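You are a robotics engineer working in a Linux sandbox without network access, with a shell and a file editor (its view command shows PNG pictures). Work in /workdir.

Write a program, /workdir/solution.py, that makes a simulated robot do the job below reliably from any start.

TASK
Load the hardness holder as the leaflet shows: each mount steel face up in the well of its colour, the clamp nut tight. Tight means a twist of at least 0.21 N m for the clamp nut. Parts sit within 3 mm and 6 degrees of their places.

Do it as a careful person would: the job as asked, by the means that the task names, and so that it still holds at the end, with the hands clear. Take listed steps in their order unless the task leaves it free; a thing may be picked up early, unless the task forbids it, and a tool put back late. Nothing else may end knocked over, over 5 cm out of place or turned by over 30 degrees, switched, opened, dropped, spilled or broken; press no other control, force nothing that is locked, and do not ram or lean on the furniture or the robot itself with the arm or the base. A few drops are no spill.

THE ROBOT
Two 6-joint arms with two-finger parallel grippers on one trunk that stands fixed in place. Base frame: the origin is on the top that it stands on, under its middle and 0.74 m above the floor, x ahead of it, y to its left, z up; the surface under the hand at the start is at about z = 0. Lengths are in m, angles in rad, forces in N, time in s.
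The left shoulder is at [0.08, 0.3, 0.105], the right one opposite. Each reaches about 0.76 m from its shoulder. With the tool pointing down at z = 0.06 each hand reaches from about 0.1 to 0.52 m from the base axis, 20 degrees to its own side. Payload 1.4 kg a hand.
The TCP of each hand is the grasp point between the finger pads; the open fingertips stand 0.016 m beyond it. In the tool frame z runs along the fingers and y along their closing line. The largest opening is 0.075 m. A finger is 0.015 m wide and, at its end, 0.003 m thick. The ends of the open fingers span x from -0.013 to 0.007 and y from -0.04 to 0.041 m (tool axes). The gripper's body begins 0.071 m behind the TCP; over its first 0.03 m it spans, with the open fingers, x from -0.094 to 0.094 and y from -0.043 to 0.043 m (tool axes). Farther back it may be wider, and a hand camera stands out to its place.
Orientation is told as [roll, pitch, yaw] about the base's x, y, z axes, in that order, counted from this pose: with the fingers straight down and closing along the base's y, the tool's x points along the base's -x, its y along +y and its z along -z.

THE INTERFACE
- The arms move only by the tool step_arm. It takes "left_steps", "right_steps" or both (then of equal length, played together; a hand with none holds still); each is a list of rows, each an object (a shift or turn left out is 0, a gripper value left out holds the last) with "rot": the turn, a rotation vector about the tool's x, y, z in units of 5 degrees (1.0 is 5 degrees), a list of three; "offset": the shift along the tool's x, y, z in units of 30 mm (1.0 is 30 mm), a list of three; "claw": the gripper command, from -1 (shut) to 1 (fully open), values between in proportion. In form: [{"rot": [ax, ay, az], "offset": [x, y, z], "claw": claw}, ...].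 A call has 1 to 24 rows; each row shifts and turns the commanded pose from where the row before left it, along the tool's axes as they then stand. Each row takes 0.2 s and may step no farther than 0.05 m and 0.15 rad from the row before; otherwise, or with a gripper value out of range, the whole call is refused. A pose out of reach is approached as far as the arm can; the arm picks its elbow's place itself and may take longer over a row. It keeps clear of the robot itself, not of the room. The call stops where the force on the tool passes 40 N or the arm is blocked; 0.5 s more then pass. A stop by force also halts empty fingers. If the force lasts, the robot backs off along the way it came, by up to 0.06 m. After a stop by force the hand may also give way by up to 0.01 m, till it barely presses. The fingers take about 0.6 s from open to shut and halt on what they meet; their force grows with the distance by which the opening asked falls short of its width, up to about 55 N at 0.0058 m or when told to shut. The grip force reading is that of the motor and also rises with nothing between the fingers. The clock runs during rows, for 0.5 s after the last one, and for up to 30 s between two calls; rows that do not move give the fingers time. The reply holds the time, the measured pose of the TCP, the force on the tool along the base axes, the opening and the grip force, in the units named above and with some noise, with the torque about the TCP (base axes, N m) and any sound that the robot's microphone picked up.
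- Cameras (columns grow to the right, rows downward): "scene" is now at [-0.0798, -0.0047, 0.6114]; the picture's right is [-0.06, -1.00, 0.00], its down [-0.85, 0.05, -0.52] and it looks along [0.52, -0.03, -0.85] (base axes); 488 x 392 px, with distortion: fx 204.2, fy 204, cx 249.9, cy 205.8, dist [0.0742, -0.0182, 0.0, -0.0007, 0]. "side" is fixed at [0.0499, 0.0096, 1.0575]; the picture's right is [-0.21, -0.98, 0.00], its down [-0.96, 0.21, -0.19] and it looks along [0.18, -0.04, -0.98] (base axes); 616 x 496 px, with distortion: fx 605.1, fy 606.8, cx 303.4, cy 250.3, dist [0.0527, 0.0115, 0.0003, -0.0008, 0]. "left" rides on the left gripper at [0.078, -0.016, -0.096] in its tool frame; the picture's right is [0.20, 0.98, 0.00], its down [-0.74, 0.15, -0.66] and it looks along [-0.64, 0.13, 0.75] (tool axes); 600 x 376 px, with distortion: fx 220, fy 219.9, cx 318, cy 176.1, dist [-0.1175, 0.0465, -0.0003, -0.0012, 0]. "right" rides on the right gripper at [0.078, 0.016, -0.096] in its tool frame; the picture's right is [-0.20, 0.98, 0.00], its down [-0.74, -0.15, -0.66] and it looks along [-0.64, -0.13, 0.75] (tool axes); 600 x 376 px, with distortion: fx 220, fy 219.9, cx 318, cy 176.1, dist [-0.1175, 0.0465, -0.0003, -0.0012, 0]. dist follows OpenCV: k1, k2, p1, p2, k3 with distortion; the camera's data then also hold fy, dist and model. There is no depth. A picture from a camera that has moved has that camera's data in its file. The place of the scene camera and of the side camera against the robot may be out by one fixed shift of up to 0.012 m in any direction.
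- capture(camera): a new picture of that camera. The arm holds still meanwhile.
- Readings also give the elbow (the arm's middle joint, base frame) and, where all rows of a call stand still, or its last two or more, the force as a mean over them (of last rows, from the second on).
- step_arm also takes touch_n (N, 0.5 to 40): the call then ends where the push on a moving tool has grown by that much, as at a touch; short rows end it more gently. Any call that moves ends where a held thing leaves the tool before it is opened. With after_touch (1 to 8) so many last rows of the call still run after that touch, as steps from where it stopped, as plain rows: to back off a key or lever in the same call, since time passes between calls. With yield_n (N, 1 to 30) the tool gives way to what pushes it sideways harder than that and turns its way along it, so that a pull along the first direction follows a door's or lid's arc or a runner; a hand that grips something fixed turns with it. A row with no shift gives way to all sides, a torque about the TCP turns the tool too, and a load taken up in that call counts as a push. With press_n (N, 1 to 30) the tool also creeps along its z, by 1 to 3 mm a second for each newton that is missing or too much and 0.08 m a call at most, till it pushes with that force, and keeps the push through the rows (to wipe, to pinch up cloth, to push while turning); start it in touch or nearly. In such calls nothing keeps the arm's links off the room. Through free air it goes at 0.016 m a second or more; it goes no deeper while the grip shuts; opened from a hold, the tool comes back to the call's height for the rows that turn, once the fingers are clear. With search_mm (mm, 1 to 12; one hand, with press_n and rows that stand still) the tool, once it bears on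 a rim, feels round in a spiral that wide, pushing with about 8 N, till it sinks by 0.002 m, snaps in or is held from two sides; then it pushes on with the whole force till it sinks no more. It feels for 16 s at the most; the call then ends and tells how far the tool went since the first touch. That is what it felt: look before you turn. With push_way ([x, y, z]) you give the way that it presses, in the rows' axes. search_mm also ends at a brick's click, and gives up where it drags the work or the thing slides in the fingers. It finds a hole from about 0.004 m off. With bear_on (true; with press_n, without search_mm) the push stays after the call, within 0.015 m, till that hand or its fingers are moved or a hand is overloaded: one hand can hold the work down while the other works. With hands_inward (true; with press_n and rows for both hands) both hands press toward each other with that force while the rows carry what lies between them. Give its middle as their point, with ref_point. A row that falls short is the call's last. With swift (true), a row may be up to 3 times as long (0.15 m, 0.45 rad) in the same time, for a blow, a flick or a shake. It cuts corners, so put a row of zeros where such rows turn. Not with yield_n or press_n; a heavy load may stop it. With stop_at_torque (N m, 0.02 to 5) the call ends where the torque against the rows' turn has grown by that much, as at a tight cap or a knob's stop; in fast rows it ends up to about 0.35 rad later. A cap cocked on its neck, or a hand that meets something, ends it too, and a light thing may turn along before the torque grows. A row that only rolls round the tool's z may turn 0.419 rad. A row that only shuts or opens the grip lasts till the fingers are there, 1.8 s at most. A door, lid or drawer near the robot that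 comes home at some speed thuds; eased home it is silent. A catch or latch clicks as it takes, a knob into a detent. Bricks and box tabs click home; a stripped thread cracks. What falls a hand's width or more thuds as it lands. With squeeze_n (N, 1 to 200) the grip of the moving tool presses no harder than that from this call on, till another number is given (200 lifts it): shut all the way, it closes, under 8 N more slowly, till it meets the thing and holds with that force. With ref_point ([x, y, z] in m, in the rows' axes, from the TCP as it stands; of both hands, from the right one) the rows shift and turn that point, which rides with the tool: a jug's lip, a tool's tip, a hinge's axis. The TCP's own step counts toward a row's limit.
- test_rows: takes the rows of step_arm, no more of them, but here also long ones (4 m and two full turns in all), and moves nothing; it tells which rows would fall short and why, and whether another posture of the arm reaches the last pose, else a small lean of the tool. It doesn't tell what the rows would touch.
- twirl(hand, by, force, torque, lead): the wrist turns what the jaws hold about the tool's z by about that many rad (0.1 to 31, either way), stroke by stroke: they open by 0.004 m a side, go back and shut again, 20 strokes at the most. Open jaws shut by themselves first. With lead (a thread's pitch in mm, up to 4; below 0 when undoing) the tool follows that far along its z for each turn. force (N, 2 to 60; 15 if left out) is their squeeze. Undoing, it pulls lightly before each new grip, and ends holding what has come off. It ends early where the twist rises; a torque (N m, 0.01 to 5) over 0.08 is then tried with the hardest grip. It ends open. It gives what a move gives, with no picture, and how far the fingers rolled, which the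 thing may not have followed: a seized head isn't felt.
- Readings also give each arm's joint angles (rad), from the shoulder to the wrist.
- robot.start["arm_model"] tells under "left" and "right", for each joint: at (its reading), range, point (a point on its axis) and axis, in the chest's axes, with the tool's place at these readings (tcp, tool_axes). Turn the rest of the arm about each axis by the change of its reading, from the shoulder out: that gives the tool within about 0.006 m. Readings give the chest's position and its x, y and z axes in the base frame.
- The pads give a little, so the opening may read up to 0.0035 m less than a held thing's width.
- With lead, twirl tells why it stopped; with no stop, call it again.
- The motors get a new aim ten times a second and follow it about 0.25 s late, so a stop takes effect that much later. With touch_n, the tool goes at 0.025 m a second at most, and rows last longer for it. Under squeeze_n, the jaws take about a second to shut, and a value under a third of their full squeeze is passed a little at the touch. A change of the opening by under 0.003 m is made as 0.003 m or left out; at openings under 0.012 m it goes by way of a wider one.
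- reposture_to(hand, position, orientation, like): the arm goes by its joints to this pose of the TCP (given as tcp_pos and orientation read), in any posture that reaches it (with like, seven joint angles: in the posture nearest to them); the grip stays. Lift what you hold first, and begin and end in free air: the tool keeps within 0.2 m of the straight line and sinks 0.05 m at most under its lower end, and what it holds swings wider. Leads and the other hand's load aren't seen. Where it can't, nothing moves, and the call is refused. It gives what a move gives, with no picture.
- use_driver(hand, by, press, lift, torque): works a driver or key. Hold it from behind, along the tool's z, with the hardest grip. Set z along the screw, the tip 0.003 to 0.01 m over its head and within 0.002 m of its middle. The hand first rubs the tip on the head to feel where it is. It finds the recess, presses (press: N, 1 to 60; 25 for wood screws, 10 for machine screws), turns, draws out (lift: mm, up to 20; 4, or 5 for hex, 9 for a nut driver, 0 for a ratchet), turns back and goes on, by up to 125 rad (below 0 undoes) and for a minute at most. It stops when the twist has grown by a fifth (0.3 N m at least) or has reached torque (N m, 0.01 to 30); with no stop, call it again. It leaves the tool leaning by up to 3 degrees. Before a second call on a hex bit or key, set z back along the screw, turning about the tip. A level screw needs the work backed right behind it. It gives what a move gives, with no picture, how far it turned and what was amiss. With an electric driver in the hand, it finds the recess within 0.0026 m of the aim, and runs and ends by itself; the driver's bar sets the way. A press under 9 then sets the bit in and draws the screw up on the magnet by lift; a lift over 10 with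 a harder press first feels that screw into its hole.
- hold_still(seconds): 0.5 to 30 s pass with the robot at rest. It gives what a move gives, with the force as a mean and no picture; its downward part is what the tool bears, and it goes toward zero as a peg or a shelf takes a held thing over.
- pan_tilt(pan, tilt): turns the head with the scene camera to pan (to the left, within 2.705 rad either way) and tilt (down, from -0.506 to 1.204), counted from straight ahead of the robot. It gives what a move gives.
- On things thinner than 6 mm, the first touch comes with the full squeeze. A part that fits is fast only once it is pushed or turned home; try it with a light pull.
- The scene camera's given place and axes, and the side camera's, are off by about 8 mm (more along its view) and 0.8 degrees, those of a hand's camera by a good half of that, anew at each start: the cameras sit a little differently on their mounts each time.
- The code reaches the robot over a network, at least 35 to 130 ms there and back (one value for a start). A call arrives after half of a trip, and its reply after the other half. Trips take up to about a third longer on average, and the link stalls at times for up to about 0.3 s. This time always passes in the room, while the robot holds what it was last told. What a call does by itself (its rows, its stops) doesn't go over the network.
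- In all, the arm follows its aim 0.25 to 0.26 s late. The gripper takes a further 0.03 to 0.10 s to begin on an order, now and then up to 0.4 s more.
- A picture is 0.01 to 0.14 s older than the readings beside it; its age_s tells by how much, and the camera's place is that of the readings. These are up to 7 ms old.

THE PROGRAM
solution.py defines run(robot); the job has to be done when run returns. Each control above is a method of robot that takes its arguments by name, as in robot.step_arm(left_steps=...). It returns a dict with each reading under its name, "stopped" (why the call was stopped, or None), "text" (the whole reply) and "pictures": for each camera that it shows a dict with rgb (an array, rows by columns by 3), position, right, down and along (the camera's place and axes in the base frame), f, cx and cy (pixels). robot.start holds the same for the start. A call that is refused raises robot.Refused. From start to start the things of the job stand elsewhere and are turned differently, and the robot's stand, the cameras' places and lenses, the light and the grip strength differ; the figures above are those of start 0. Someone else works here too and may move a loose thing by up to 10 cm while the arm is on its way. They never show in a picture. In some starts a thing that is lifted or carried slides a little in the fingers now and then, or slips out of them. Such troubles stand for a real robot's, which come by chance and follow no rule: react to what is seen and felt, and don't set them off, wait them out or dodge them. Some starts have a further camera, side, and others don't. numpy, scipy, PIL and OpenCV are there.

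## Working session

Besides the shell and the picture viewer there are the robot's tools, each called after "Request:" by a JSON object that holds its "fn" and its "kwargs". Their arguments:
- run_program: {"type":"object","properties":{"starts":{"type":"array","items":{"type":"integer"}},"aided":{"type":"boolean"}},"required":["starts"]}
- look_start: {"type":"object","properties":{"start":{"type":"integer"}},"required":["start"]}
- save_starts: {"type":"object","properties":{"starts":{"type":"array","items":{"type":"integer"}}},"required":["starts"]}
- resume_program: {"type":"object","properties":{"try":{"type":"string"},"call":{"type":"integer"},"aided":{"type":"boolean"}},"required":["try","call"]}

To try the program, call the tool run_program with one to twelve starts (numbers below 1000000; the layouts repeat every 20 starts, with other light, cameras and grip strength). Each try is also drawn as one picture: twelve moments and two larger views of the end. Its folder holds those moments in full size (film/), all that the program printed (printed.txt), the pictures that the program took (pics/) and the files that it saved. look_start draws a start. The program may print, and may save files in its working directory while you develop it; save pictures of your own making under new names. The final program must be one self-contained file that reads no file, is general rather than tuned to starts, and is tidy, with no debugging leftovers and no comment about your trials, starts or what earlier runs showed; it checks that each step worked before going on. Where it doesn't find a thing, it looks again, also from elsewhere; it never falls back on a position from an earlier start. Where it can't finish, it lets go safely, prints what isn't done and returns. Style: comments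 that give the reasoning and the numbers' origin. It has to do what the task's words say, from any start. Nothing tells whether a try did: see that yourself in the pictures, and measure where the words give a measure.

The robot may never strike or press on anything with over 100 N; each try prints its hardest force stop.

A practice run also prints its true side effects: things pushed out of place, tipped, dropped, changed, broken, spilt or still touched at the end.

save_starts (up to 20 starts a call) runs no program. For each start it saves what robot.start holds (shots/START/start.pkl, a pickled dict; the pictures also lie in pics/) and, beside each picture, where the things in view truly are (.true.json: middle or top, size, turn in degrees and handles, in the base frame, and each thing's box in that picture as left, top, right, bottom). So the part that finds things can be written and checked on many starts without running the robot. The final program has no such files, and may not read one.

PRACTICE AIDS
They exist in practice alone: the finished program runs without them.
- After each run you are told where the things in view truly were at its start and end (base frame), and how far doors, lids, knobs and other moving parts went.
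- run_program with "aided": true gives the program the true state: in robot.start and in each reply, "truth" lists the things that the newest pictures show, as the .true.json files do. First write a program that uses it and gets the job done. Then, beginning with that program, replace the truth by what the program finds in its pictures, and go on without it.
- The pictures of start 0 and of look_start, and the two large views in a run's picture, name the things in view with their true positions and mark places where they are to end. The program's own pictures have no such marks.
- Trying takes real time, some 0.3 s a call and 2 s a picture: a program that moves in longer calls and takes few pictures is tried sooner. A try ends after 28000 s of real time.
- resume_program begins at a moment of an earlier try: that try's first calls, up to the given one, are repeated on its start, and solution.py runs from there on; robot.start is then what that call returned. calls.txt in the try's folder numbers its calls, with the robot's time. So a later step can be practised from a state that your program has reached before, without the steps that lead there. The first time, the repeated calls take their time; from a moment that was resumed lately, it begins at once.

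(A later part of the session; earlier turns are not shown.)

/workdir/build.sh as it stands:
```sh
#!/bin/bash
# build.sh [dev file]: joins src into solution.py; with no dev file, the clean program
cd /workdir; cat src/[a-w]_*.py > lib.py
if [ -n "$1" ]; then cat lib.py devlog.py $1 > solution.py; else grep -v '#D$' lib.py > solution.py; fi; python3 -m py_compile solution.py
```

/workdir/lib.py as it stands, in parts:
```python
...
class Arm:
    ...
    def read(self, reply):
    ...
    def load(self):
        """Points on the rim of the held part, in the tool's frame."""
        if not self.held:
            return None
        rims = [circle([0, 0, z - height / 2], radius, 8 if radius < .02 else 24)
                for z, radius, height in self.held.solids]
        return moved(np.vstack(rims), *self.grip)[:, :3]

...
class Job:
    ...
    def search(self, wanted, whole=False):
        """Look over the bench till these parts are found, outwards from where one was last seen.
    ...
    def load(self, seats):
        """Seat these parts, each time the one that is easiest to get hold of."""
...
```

Request:
{"fn": "run_program", "kwargs": {"starts": [205,200,201,206,214,216], "aided": true}}

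```text
start 205: the program ran to its end; ended at 1282 s after 804 calls; force stops 0; side effects: none; picture: runs/026_start205/film.png
truly, at the start (base frame, m): polished mount middle [0.282, 0.224, 0.02], turned 28.0 degrees; polished mount middle [0.231, 0.113, 0.02], turned 95.0 degrees; polished mount middle [0.404, -0.109, 0.02], turned 78.0 degrees; polished mount middle [0.178, 0.22, 0.015], turned -100.0 degrees; polished mount middle [0.359, 0.242, 0.015], turned -16.0 degrees; guide pin middle [0.233, 0.204, 0.027], turned 49.0 degrees; guide pin middle [0.283, 0.054, 0.027], turned 13.0 degrees; window cover middle [0.355, -0.305, 0.02], turned -90.0 degrees; clamp washer middle [0.23, 0.165, 0.02], turned -90.0 degrees; clamp nut middle [0.329, 0.04, 0.018], turned -94.0 degrees; blue t-shirt middle [0.312, 0.372, 0.044], its own corners (two of the hem, then the upper outer ends) [[0.32, 0.278, 0.003], [0.294, 0.382, 0.002], [0.441, 0.291, 0.012], [0.253, 0.303, 0.001]], the middle of its top edge [0.344, 0.482, 0.005], 12% lying open; hardness holder leaflet middle [0.571, -0.149, 0.133], turned -92.0 degrees; grey kit board middle [0.315, -0.1, 0.011], turned -90.0 degrees; holder base middle [0.28, -0.1, 0.045], turned -90.0 degrees; yellow duster middle [0.267, -0.589, 0.018], its own corners [[0.304, -0.517, 0.001], [0.345, -0.631, 0.001], [0.293, -0.664, 0.016], [0.185, -0.599, 0.001]], 23% lying open
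truly, at the end (base frame, m): polished mount middle [0.28, -0.154, 0.032], turned -89.0 degrees; polished mount middle [0.326, -0.127, 0.032], turned -91.0 degrees; polished mount middle [0.327, -0.073, 0.032], turned -90.0 degrees; polished mount middle [0.28, -0.046, 0.032], turned -91.0 degrees; polished mount middle [0.233, -0.073, 0.032], turned -91.0 degrees; polished mount middle [0.233, -0.127, 0.032], turned -90.0 degrees; guide pin middle [0.214, -0.1, 0.039], turned -26.0 degrees; guide pin middle [0.346, -0.1, 0.039], turned 134.0 degrees; window cover middle [0.281, -0.1, 0.052], turned -90.0 degrees; clamp washer middle [0.28, -0.101, 0.064], turned 63.0 degrees; clamp nut middle [0.28, -0.1, 0.074], turned -84.0 degrees; blue t-shirt middle [0.312, 0.372, 0.044], its own corners (two of the hem, then the upper outer ends) [[0.32, 0.278, 0.003], [0.294, 0.382, 0.002], [0.441, 0.291, 0.012], [0.253, 0.303, 0.001]], the middle of its top edge [0.344, 0.482, 0.005], 12% lying open; yellow duster middle [0.267, -0.589, 0.018], its own corners [[0.304, -0.517, 0.001], [0.345, -0.631, 0.001], [0.293, -0.664, 0.016], [0.185, -0.599, 0.001]], 23% lying open; holder base middle [0.28, -0.1, 0.045], turned -90.0 degrees; grey kit board middle [0.315, -0.1, 0.011], turned -90.0 degrees; hardness holder leaflet middle [0.571, -0.149, 0.133], turned -92.0 degrees
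The holder is loaded and tight.
calls 804 clock 1282.3 real 2267

start 200: the program ran to its end; ended at 1224 s after 806 calls; force stops 0; side effects: none; picture: runs/026_start200/film.png
truly, at the start (base frame, m): polished mount middle [0.421, -0.131, 0.02], turned 106.0 degrees; polished mount middle [0.219, -0.259, 0.02], turned 145.0 degrees; polished mount middle [0.157, -0.147, 0.01], turned -159.0 degrees; polished mount middle [0.202, -0.32, 0.02], turned 124.0 degrees; polished mount middle [0.286, 0.025, 0.02], turned 101.0 degrees; polished mount middle [0.197, 0.249, 0.01], turned 99.0 degrees; guide pin middle [0.321, 0.213, 0.027], turned 22.0 degrees; guide pin middle [0.178, -0.067, 0.017], turned -10.0 degrees; window cover middle [0.355, -0.305, 0.02], turned -90.0 degrees; clamp washer middle [0.23, 0.165, 0.02], turned -90.0 degrees; clamp nut middle [0.333, 0.169, 0.018], turned -64.0 degrees; blue t-shirt middle [0.312, 0.372, 0.043], its own corners (two of the hem, then the upper outer ends) [[0.32, 0.278, 0.003], [0.294, 0.382, 0.002], [0.442, 0.292, 0.012], [0.253, 0.303, 0.001]], the middle of its top edge [0.344, 0.482, 0.005], 12% lying open; grey kit board middle [0.315, -0.1, 0.011], turned -90.0 degrees; holder base middle [0.28, -0.1, 0.045], turned -90.0 degrees; hardness holder leaflet middle [0.571, -0.051, 0.133], turned -90.0 degrees; yellow duster middle [0.267, -0.589, 0.018], its own corners [[0.304, -0.517, 0.001], [0.345, -0.631, 0.001], [0.293, -0.664, 0.016], [0.185, -0.599, 0.001]], 23% lying open
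truly, at the end (base frame, m): polished mount middle [0.28, -0.154, 0.032], turned -91.0 degrees; polished mount middle [0.327, -0.127, 0.032], turned -90.0 degrees; polished mount middle [0.327, -0.073, 0.032], turned -91.0 degrees; polished mount middle [0.28, -0.047, 0.032], turned -91.0 degrees; polished mount middle [0.234, -0.073, 0.032], turned -89.0 degrees; polished mount middle [0.234, -0.127, 0.032], turned -89.0 degrees; guide pin middle [0.214, -0.1, 0.039], turned -172.0 degrees; guide pin middle [0.346, -0.1, 0.039], turned -85.0 degrees; window cover middle [0.28, -0.1, 0.052], turned 90.0 degrees; clamp washer middle [0.28, -0.1, 0.064], turned -121.0 degrees; clamp nut middle [0.28, -0.1, 0.074], turned -126.0 degrees; blue t-shirt middle [0.312, 0.372, 0.043], its own corners (two of the hem, then the upper outer ends) [[0.32, 0.278, 0.003], [0.294, 0.382, 0.002], [0.442, 0.292, 0.012], [0.253, 0.303, 0.001]], the middle of its top edge [0.344, 0.482, 0.005], 12% lying open; yellow duster middle [0.267, -0.589, 0.018], its own corners [[0.304, -0.517, 0.001], [0.345, -0.631, 0.001], [0.293, -0.664, 0.016], [0.185, -0.599, 0.001]], 23% lying open; holder base middle [0.28, -0.1, 0.045], turned -90.0 degrees; grey kit board middle [0.315, -0.1, 0.011], turned -90.0 degrees
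The holder is loaded and tight.
calls 806 clock 1223.5 real 2184

start 201: the program ran to its end; ended at 1089 s after 691 calls; force stops 0; side effects: none; picture: runs/026_start201/film.png
truly, at the start (base frame, m): polished mount middle [0.42, 0.12, 0.02], turned -92.0 degrees; polished mount middle [0.406, -0.109, 0.02], turned 147.0 degrees; polished mount middle [0.303, 0.126, 0.02], turned 96.0 degrees; polished mount middle [0.15, -0.326, 0.01], turned -62.0 degrees; polished mount middle [0.156, -0.061, 0.01], turned 89.0 degrees; polished mount middle [0.229, 0.103, 0.02], turned -44.0 degrees; guide pin middle [0.198, 0.216, 0.027], turned 175.0 degrees; guide pin middle [0.168, 0.226, 0.017], turned 124.0 degrees; window cover middle [0.314, -0.395, 0.02], turned -126.0 degrees; clamp washer middle [0.23, 0.165, 0.02], turned -90.0 degrees; clamp nut middle [0.364, 0.178, 0.018], turned 95.0 degrees; blue t-shirt middle [0.312, 0.372, 0.044], its own corners (two of the hem, then the upper outer ends) [[0.32, 0.278, 0.003], [0.294, 0.382, 0.002], [0.441, 0.291, 0.012], [0.253, 0.303, 0.001]], the middle of its top edge [0.344, 0.482, 0.005], 12% lying open; hardness holder leaflet middle [0.581, -0.14, 0.133], turned -89.0 degrees; grey kit board middle [0.315, -0.1, 0.011], turned -90.0 degrees; holder base middle [0.28, -0.1, 0.045], turned -90.0 degrees; yellow duster middle [0.267, -0.589, 0.018], its own corners [[0.304, -0.517, 0.001], [0.345, -0.631, 0.001], [0.293, -0.664, 0.016], [0.185, -0.599, 0.001]], 23% lying open
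truly, at the end (base frame, m): polished mount middle [0.28, -0.154, 0.032], turned -93.0 degrees; polished mount middle [0.327, -0.127, 0.032], turned -91.0 degrees; polished mount middle [0.327, -0.073, 0.032], turned -90.0 degrees; polished mount middle [0.28, -0.046, 0.032], turned -90.0 degrees; polished mount middle [0.233, -0.074, 0.032], turned -90.0 degrees; polished mount middle [0.233, -0.127, 0.032], turned -90.0 degrees; guide pin middle [0.214, -0.1, 0.039], turned -19.0 degrees; guide pin middle [0.346, -0.1, 0.039], turned -86.0 degrees; window cover middle [0.28, -0.1, 0.052], turned 90.0 degrees; clamp washer middle [0.28, -0.101, 0.064], turned -120.0 degrees; clamp nut middle [0.28, -0.1, 0.074], turned -21.0 degrees; blue t-shirt middle [0.312, 0.372, 0.044], its own corners (two of the hem, then the upper outer ends) [[0.32, 0.278, 0.003], [0.294, 0.382, 0.002], [0.441, 0.291, 0.012], [0.253, 0.303, 0.001]], the middle of its top edge [0.344, 0.482, 0.005], 12% lying open; yellow duster middle [0.267, -0.589, 0.018], its own corners [[0.304, -0.517, 0.001], [0.345, -0.631, 0.001], [0.293, -0.664, 0.016], [0.185, -0.599, 0.001]], 23% lying open; holder base middle [0.28, -0.1, 0.045], turned -90.0 degrees; grey kit board middle [0.315, -0.1, 0.011], turned -90.0 degrees; hardness holder leaflet middle [0.581, -0.14, 0.133], turned -89.0 degrees
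The holder is loaded and tight.
calls 691 clock 1089.3 real 1890

start 206: the program ran to its end; ended at 1345 s after 868 calls; force stops 0; side effects: none; picture: runs/026_start206/film.png
truly, at the start (base frame, m): polished mount middle [0.321, 0.076, 0.02], turned -17.0 degrees; polished mount middle [0.208, -0.231, 0.02], turned -3.0 degrees; polished mount middle [0.174, 0.192, 0.015], turned -67.0 degrees; polished mount middle [0.156, -0.33, 0.01], turned -105.0 degrees; polished mount middle [0.283, 0.244, 0.015], turned -74.0 degrees; polished mount middle [0.396, 0.208, 0.02], turned 3.0 degrees; guide pin middle [0.359, 0.182, 0.027], turned -8.0 degrees; guide pin middle [0.391, -0.172, 0.027], turned 64.0 degrees; window cover middle [0.355, -0.305, 0.02], turned -90.0 degrees; clamp washer middle [0.23, 0.165, 0.02], turned -90.0 degrees; clamp nut middle [0.418, -0.005, 0.018], turned 176.0 degrees; blue t-shirt middle [0.312, 0.372, 0.044], its own corners (two of the hem, then the upper outer ends) [[0.32, 0.278, 0.003], [0.294, 0.382, 0.002], [0.441, 0.291, 0.012], [0.253, 0.303, 0.001]], the middle of its top edge [0.344, 0.482, 0.005], 12% lying open; grey kit board middle [0.315, -0.1, 0.011], turned -90.0 degrees; holder base middle [0.28, -0.1, 0.045], turned -90.0 degrees; hardness holder leaflet middle [0.566, -0.056, 0.133], turned -90.0 degrees; yellow duster middle [0.267, -0.589, 0.018], its own corners [[0.304, -0.517, 0.001], [0.345, -0.631, 0.001], [0.293, -0.664, 0.016], [0.185, -0.599, 0.001]], 23% lying open
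truly, at the end (base frame, m): polished mount middle [0.28, -0.154, 0.032], turned -91.0 degrees; polished mount middle [0.326, -0.127, 0.032], turned -89.0 degrees; polished mount middle [0.327, -0.073, 0.032], turned -89.0 degrees; polished mount middle [0.281, -0.046, 0.032], turned -90.0 degrees; polished mount middle [0.234, -0.073, 0.032], turned -90.0 degrees; polished mount middle [0.233, -0.127, 0.032], turned -90.0 degrees; guide pin middle [0.214, -0.1, 0.039], turned -143.0 degrees; guide pin middle [0.346, -0.1, 0.039], turned 57.0 degrees; window cover middle [0.28, -0.1, 0.052], turned -90.0 degrees; clamp washer middle [0.279, -0.1, 0.064], turned 30.0 degrees; clamp nut middle [0.28, -0.1, 0.074], turned -144.0 degrees; blue t-shirt middle [0.312, 0.372, 0.044], its own corners (two of the hem, then the upper outer ends) [[0.32, 0.278, 0.003], [0.294, 0.382, 0.002], [0.441, 0.291, 0.012], [0.253, 0.303, 0.001]], the middle of its top edge [0.344, 0.482, 0.005], 12% lying open; yellow duster middle [0.267, -0.589, 0.018], its own corners [[0.304, -0.517, 0.001], [0.345, -0.631, 0.001], [0.293, -0.664, 0.016], [0.185, -0.599, 0.001]], 23% lying open; holder base middle [0.28, -0.1, 0.045], turned -90.0 degrees; grey kit board middle [0.315, -0.1, 0.011], turned -90.0 degrees
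The holder is loaded and tight.
calls 868 clock 1344.7 real 2432

start 214: the program ran to its end; ended at 1313 s after 867 calls; force stops 0; side effects: none; picture: runs/026_start214/film.png
truly, at the start (base frame, m): polished mount middle [0.402, 0.213, 0.02], turned 165.0 degrees; polished mount middle [0.153, 0.062, 0.01], turned -63.0 degrees; polished mount middle [0.33, 0.127, 0.02], turned -92.0 degrees; polished mount middle [0.136, -0.242, 0.01], turned 27.0 degrees; polished mount middle [0.399, -0.094, 0.02], turned 21.0 degrees; polished mount middle [0.227, 0.14, 0.02], turned -80.0 degrees; guide pin middle [0.259, 0.307, 0.027], turned -117.0 degrees; guide pin middle [0.329, 0.21, 0.027], turned 59.0 degrees; window cover middle [0.282, -0.293, 0.02], turned 146.0 degrees; clamp washer middle [0.23, 0.265, 0.02], turned -90.0 degrees; clamp nut middle [0.39, 0.158, 0.018], turned -60.0 degrees; blue t-shirt middle [0.312, 0.472, 0.044], its own corners (two of the hem, then the upper outer ends) [[0.32, 0.378, 0.003], [0.294, 0.482, 0.002], [0.441, 0.391, 0.012], [0.253, 0.403, 0.001]], the middle of its top edge [0.344, 0.582, 0.005], 12% lying open; yellow duster middle [0.267, -0.489, 0.018], its own corners [[0.304, -0.417, 0.001], [0.345, -0.531, 0.001], [0.293, -0.564, 0.016], [0.185, -0.499, 0.001]], 23% lying open; grey kit board middle [0.315, 0.0, 0.011], turned -90.0 degrees; holder base middle [0.28, 0.0, 0.045], turned -90.0 degrees; hardness holder leaflet middle [0.594, -0.022, 0.133], turned -90.0 degrees
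truly, at the end (base frame, m): polished mount middle [0.28, -0.054, 0.032], turned -90.0 degrees; polished mount middle [0.327, -0.027, 0.032], turned -92.0 degrees; polished mount middle [0.327, 0.027, 0.032], turned -91.0 degrees; polished mount middle [0.28, 0.054, 0.032], turned -88.0 degrees; polished mount middle [0.234, 0.027, 0.032], turned -91.0 degrees; polished mount middle [0.234, -0.028, 0.032], turned -92.0 degrees; guide pin middle [0.214, 0.0, 0.039], turned 108.0 degrees; guide pin middle [0.346, 0.0, 0.039], turned 59.0 degrees; window cover middle [0.28, 0.0, 0.052], turned -90.0 degrees; clamp washer middle [0.28, 0.0, 0.064], turned 29.0 degrees; clamp nut middle [0.28, 0.0, 0.074], turned -132.0 degrees; blue t-shirt middle [0.312, 0.472, 0.044], its own corners (two of the hem, then the upper outer ends) [[0.32, 0.378, 0.003], [0.294, 0.482, 0.002], [0.441, 0.391, 0.012], [0.253, 0.403, 0.001]], the middle of its top edge [0.344, 0.582, 0.005], 12% lying open; yellow duster middle [0.267, -0.489, 0.018], its own corners [[0.304, -0.417, 0.001], [0.345, -0.531, 0.001], [0.293, -0.564, 0.016], [0.185, -0.499, 0.001]], 23% lying open
The holder is loaded and tight.
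calls 867 clock 1312.8 real 2432

start 216: the program ran to its end; ended at 1324 s after 870 calls; force stops 0; side effects: none; picture: runs/026_start216/film.png
truly, at the start (base frame, m): polished mount middle [0.307, 0.306, 0.015], turned 6.0 degrees; polished mount middle [0.133, -0.126, 0.01], turned -130.0 degrees; polished mount middle [0.412, 0.077, 0.02], turned -89.0 degrees; polished mount middle [0.162, -0.069, 0.01], turned -173.0 degrees; polished mount middle [0.313, 0.214, 0.02], turned 176.0 degrees; polished mount middle [0.274, 0.105, 0.02], turned -98.0 degrees; guide pin middle [0.171, 0.066, 0.017], turned -39.0 degrees; guide pin middle [0.212, 0.107, 0.027], turned -63.0 degrees; window cover middle [0.355, -0.255, 0.02], turned -90.0 degrees; clamp washer middle [0.23, 0.215, 0.02], turned -90.0 degrees; clamp nut middle [0.414, 0.162, 0.018], turned -34.0 degrees; blue t-shirt middle [0.312, 0.422, 0.044], its own corners (two of the hem, then the upper outer ends) [[0.32, 0.328, 0.003], [0.294, 0.432, 0.002], [0.441, 0.341, 0.012], [0.253, 0.353, 0.001]], the middle of its top edge [0.344, 0.532, 0.005], 12% lying open; grey kit board middle [0.315, -0.05, 0.011], turned -90.0 degrees; holder base middle [0.28, -0.05, 0.045], turned -90.0 degrees; hardness holder leaflet middle [0.574, -0.05, 0.133], turned -88.0 degrees; yellow duster middle [0.267, -0.539, 0.018], its own corners [[0.304, -0.467, 0.001], [0.345, -0.581, 0.001], [0.293, -0.614, 0.016], [0.185, -0.549, 0.001]], 23% lying open
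truly, at the end (base frame, m): polished mount middle [0.279, -0.104, 0.032], turned -90.0 degrees; polished mount middle [0.327, -0.077, 0.032], turned -92.0 degrees; polished mount middle [0.326, -0.023, 0.032], turned -91.0 degrees; polished mount middle [0.28, 0.004, 0.032], turned -91.0 degrees; polished mount middle [0.233, -0.024, 0.032], turned -91.0 degrees; polished mount middle [0.233, -0.077, 0.032], turned -90.0 degrees; guide pin middle [0.346, -0.05, 0.039], turned -113.0 degrees; guide pin middle [0.214, -0.05, 0.039], turned -109.0 degrees; window cover middle [0.28, -0.049, 0.052], turned -90.0 degrees; clamp washer middle [0.279, -0.05, 0.064], turned -179.0 degrees; clamp nut middle [0.28, -0.05, 0.074], turned -56.0 degrees; blue t-shirt middle [0.312, 0.422, 0.044], its own corners (two of the hem, then the upper outer ends) [[0.32, 0.328, 0.003], [0.294, 0.432, 0.002], [0.441, 0.341, 0.012], [0.253, 0.353, 0.001]], the middle of its top edge [0.344, 0.532, 0.005], 12% lying open; yellow duster middle [0.267, -0.539, 0.018], its own corners [[0.304, -0.467, 0.001], [0.345, -0.581, 0.001], [0.293, -0.614, 0.016], [0.185, -0.549, 0.001]], 23% lying open; holder base middle [0.28, -0.05, 0.045], turned -90.0 degrees; grey kit board middle [0.315, -0.05, 0.011], turned -90.0 degrees
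The holder is loaded and tight.
calls 870 clock 1324.4 real 2567
```

```bash
cd /workdir && for s in 205 200 201 206 214 216; do echo == $s; sed -n '/PRETEND/,$p' runs/026_start$s/out.txt | grep -E "HUB|AGAIN|INTERR|GAVE|STUCK|seek" | cut -c1-46 | tr '\n' ';'; echo; sed -n '/HUB UP/,$p' runs/026_start$s/out.txt | grep -E "put clamp.*true\([-0-9 ]+ T1[67][0-9]" | sed -E 's/.*(true\([^)]*\)).*/\1/' | tr '\n' ' '; echo; done; export OMP_NUM_THREADS=1 OPENBLAS_NUM_THREADS=1; python3 - <<'E'
import pickle,numpy as np,glob,re
for d in sorted(glob.glob('runs/026_*')):
    L=pickle.load(open(d+'/log.pkl','rb'));n0=int(re.search(r'(\d+) PRETEND',open(d+'/out.txt').read()).group(1));top={}
    for e in L[1:]:
        if e[1]>n0:
            for t in e[3].get('truth') or []:
                if t['name'] in('window cover','clamp washer'): top[t['name']]=max(top.get(t['name'],0),t['centre'][2])
    print(d[-3:],top)
E
```

```text
== 205
532 HUB UP clamp (0.0 0.0 74.0 T180 y0) q1.0  ;554 AGAIN clamp (-59.7 187.4 27.5 T90 y46) q0.;593 HUB UP clamp (0.0 0.0 74.0 T180 y0) q1.0  ;615 AGAIN clamp (-57.5 187.5 27.5 T90 y45) q0.;654 HUB UP clamp (0.0 0.0 74.0 T180 y0) q1.0  ;
true(-1 0 96 T179 y122) true(-1 0 93 T178 y135) true(-1 1 96 T179 y134) 
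== 200
448 INTERRUPTED the part is not where it was;494 HUB UP clamp (0.0 0.0 74.0 T180 y0) q1.0  ;518 AGAIN clamp (-56.2 189.2 27.5 T90 y45) q0.;572 HUB UP clamp (0.0 0.0 74.0 T180 y0) q1.0  ;598 AGAIN clamp (-59.4 187.6 27.5 T90 y180) q0;638 HUB UP clamp (0.0 0.0 74.0 T180 y0) q1.0  ;
true(-2 3 94 T179 y166) true(0 1 99 T179 y-179) true(-1 2 97 T179 y-180) 
== 201
546 INTERRUPTED a part has slipped out of the ;550 seek clamp (-3.6 238.7 18.0 T0 y0) q0.0  t;564 INTERRUPTED something holds the hand back;

== 206
530 HUB UP clamp (0.0 0.0 73.9 T180 y0) q1.0  ;551 AGAIN clamp (-15.2 161.9 27.5 T90 y-15) q0;591 HUB UP clamp (0.0 0.0 73.9 T180 y0) q1.0  ;614 AGAIN clamp (-16.6 164.1 27.5 T90 y-16) q0;660 HUB UP clamp (0.0 0.0 73.9 T180 y0) q1.0  ;720 GAVE UP the clamp nut would not go to its ;
true(-1 1 98 T179 y-30) true(1 1 89 T178 y-165) true(-1 2 92 T179 y59) 
== 214
491 INTERRUPTED something holds the hand back;541 HUB UP clamp (0.0 0.0 74.2 T180 y0) q1.0  ;564 AGAIN clamp (-52.7 -173.6 27.5 T90 y120) q;576 INTERRUPTED something holds the hand back;630 HUB UP clamp (0.0 0.0 74.2 T180 y0) q1.0  ;653 AGAIN clamp (-51.5 -172.3 27.5 T90 y119) q;695 HUB UP clamp (0.0 0.0 74.2 T180 y0) q1.0  ;733 GAVE UP the clamp nut would not go to its ;
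true(0 -1 101 T179 y-15) 
== 216
500 HUB UP clamp (0.0 0.0 73.9 T180 y0) q1.0  ;521 AGAIN clamp (-51.4 193.5 27.5 T90 y-119) q;567 HUB UP clamp (0.0 0.0 73.9 T180 y0) q1.0  ;587 AGAIN clamp (-51.2 193.5 27.5 T90 y121) q0;627 HUB UP clamp (0.0 0.0 73.9 T180 y0) q1.0  ;
true(-1 2 103 T179 y120) true(0 0 103 T179 y120) true(4 0 102 T179 y110) 
200 {'window cover': 0.052, 'clamp washer': 0.064}
201 {'window cover': 0.052, 'clamp washer': 0.064}
205 {'window cover': 0.052, 'clamp washer': 0.064}
206 {'window cover': 0.052, 'clamp washer': 0.064}
214 {'window cover': 0.052, 'clamp washer': 0.064}
216 {'window cover': 0.052, 'clamp washer': 0.064}
```

```bash
cd /workdir && export OMP_NUM_THREADS=1 OPENBLAS_NUM_THREADS=1 && ./build.sh && python3 t44.py; awk 'length>100' solution.py | wc -l; grep -nE "note\(|#D|open\(|truth|pickle" solution.py; diff clean_v2.py solution.py; cp solution.py clean_v3.py; md5sum solution.py; ls runs | sed 's/.*start//' | sort -n | uniq | tail -3 | tr '\n' ' '
```

```text
attrs never read []
0
627:        self.note(reading('tcp_pos'),
632:    def note(self, p, R):
705:        self.note(view.p - view.R @ axes @ place - shift, view.R @ axes)
1060a1061
>     measured, hub_up = R[:, 2], part.kind == 'nut' and part.p is not None and part.R[2, 2] < -.5
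1062c1063
<         axis = part.R.T @ R[:, 2]
---
>         axis = part.R.T @ measured
1064c1065,1067
<     part.p, part.R = p, R if part.kind == 'mount' or R[2, 2] > -.5 else R @ DOWN
---
>     part.R = R if part.kind == 'mount' or hub_up or R[2, 2] > -.5 else R @ DOWN
>     # The outline is that of the widest cylinder, which need not be in the part's middle.
>     part.p = p + part.solids[0][0] * (measured - part.R[:, 2])
1442a1446,1447
> # The same for laying it on its side: a mount is steady within 33 degrees, the nut within 14.
> SAFE_SLANT = {'mount': .4, 'pin': .4, 'nut': .2}
1531,1532c1536,1538
<     # Near the top of a standing part, near the +z end of a lying pin, else in the middle.
<     end = (abs(R[2, 2]) > .5 or part.kind == 'pin') * (1 if R[2, 2] > -.5 else -1)
---
>     # Near the top of a standing part, near the +z end of a lying pin, else in the middle. The nut
>     # is always taken by its disc.
>     end = 1 if R[2, 2] > .5 or part.kind in ('pin', 'nut') else -int(R[2, 2] < -.5)
1539,1540c1545,1549
<     under = np.maximum(ground(tips), np.minimum(world.surface(tips, [part]), p[2] - part.rise(R)))
<     lack = np.clip(spare - (tips[..., 2] - under).min(-1), 0, .004)
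---
>     under = p[2] - part.rise(R)
>     # Below the nut the fingers would catch the cover's boss, which is just as wide.
>     if part.kind != 'nut':
>         under = np.minimum(under, world.surface(tips, [part]))
>     lack = np.clip(spare - (tips[..., 2] - np.maximum(under, ground(tips))).min(-1), 0, .004)
1672,1674c1681,1683
<         if part.kind in ('mount', 'pin', 'nut'):    # on its side a mount is steady within 33 deg
<             onward = np.minimum(onward, self.lying[:, heading]
<                                 + 3 * shortfall(-np.abs(lean - np.pi / 2), -.4, 0))
---
>         if part.kind in SAFE_SLANT:
>             onward = np.minimum(onward, self.lying[:, heading] + 3 * shortfall(
>                 -np.abs(lean - np.pi / 2), -SAFE_SLANT[part.kind], 0))
1953a1963,1974
>     def check_stud(self, part, seat):
>         """See if a part that was lost over the stud has dropped onto it."""
>         self.check(part, seat.p, [])
>         if part.kind == 'nut' and not part.seated:
>             # Hub up, the nut does not take the thread but slides down to the washer. Its disc is
>             # then 5 mm lower than an upright nut's can get.
>             home = (self.world.washer.p[2] + (self.world.washer.height + part.height) / 2) * UP
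>             self.check(part, home - 2 * part.solids[0][0] * UP, [])
>             if part.seated:
>                 part.p, part.R, part.seated = home, DOWN, False
>                 part.cross_sighted, part.quality = True, 1.
> 
2020c2041
<                         self.check(part, seat.p, [])        # it may have dropped onto the stud
---
>                         self.check_stud(part, seat)
2023,2026c2044,2048
<                     searches += 1
<                     if searches > 3:
<                         break
<                     self.seek(part)
---
>                     if part.p is None:
>                         searches += 1
>                         if searches > 3:
>                             break
>                         self.seek(part)
dbbd2317dcfedaf2547c9658c48b7f58  solution.py
206 214 216 
```

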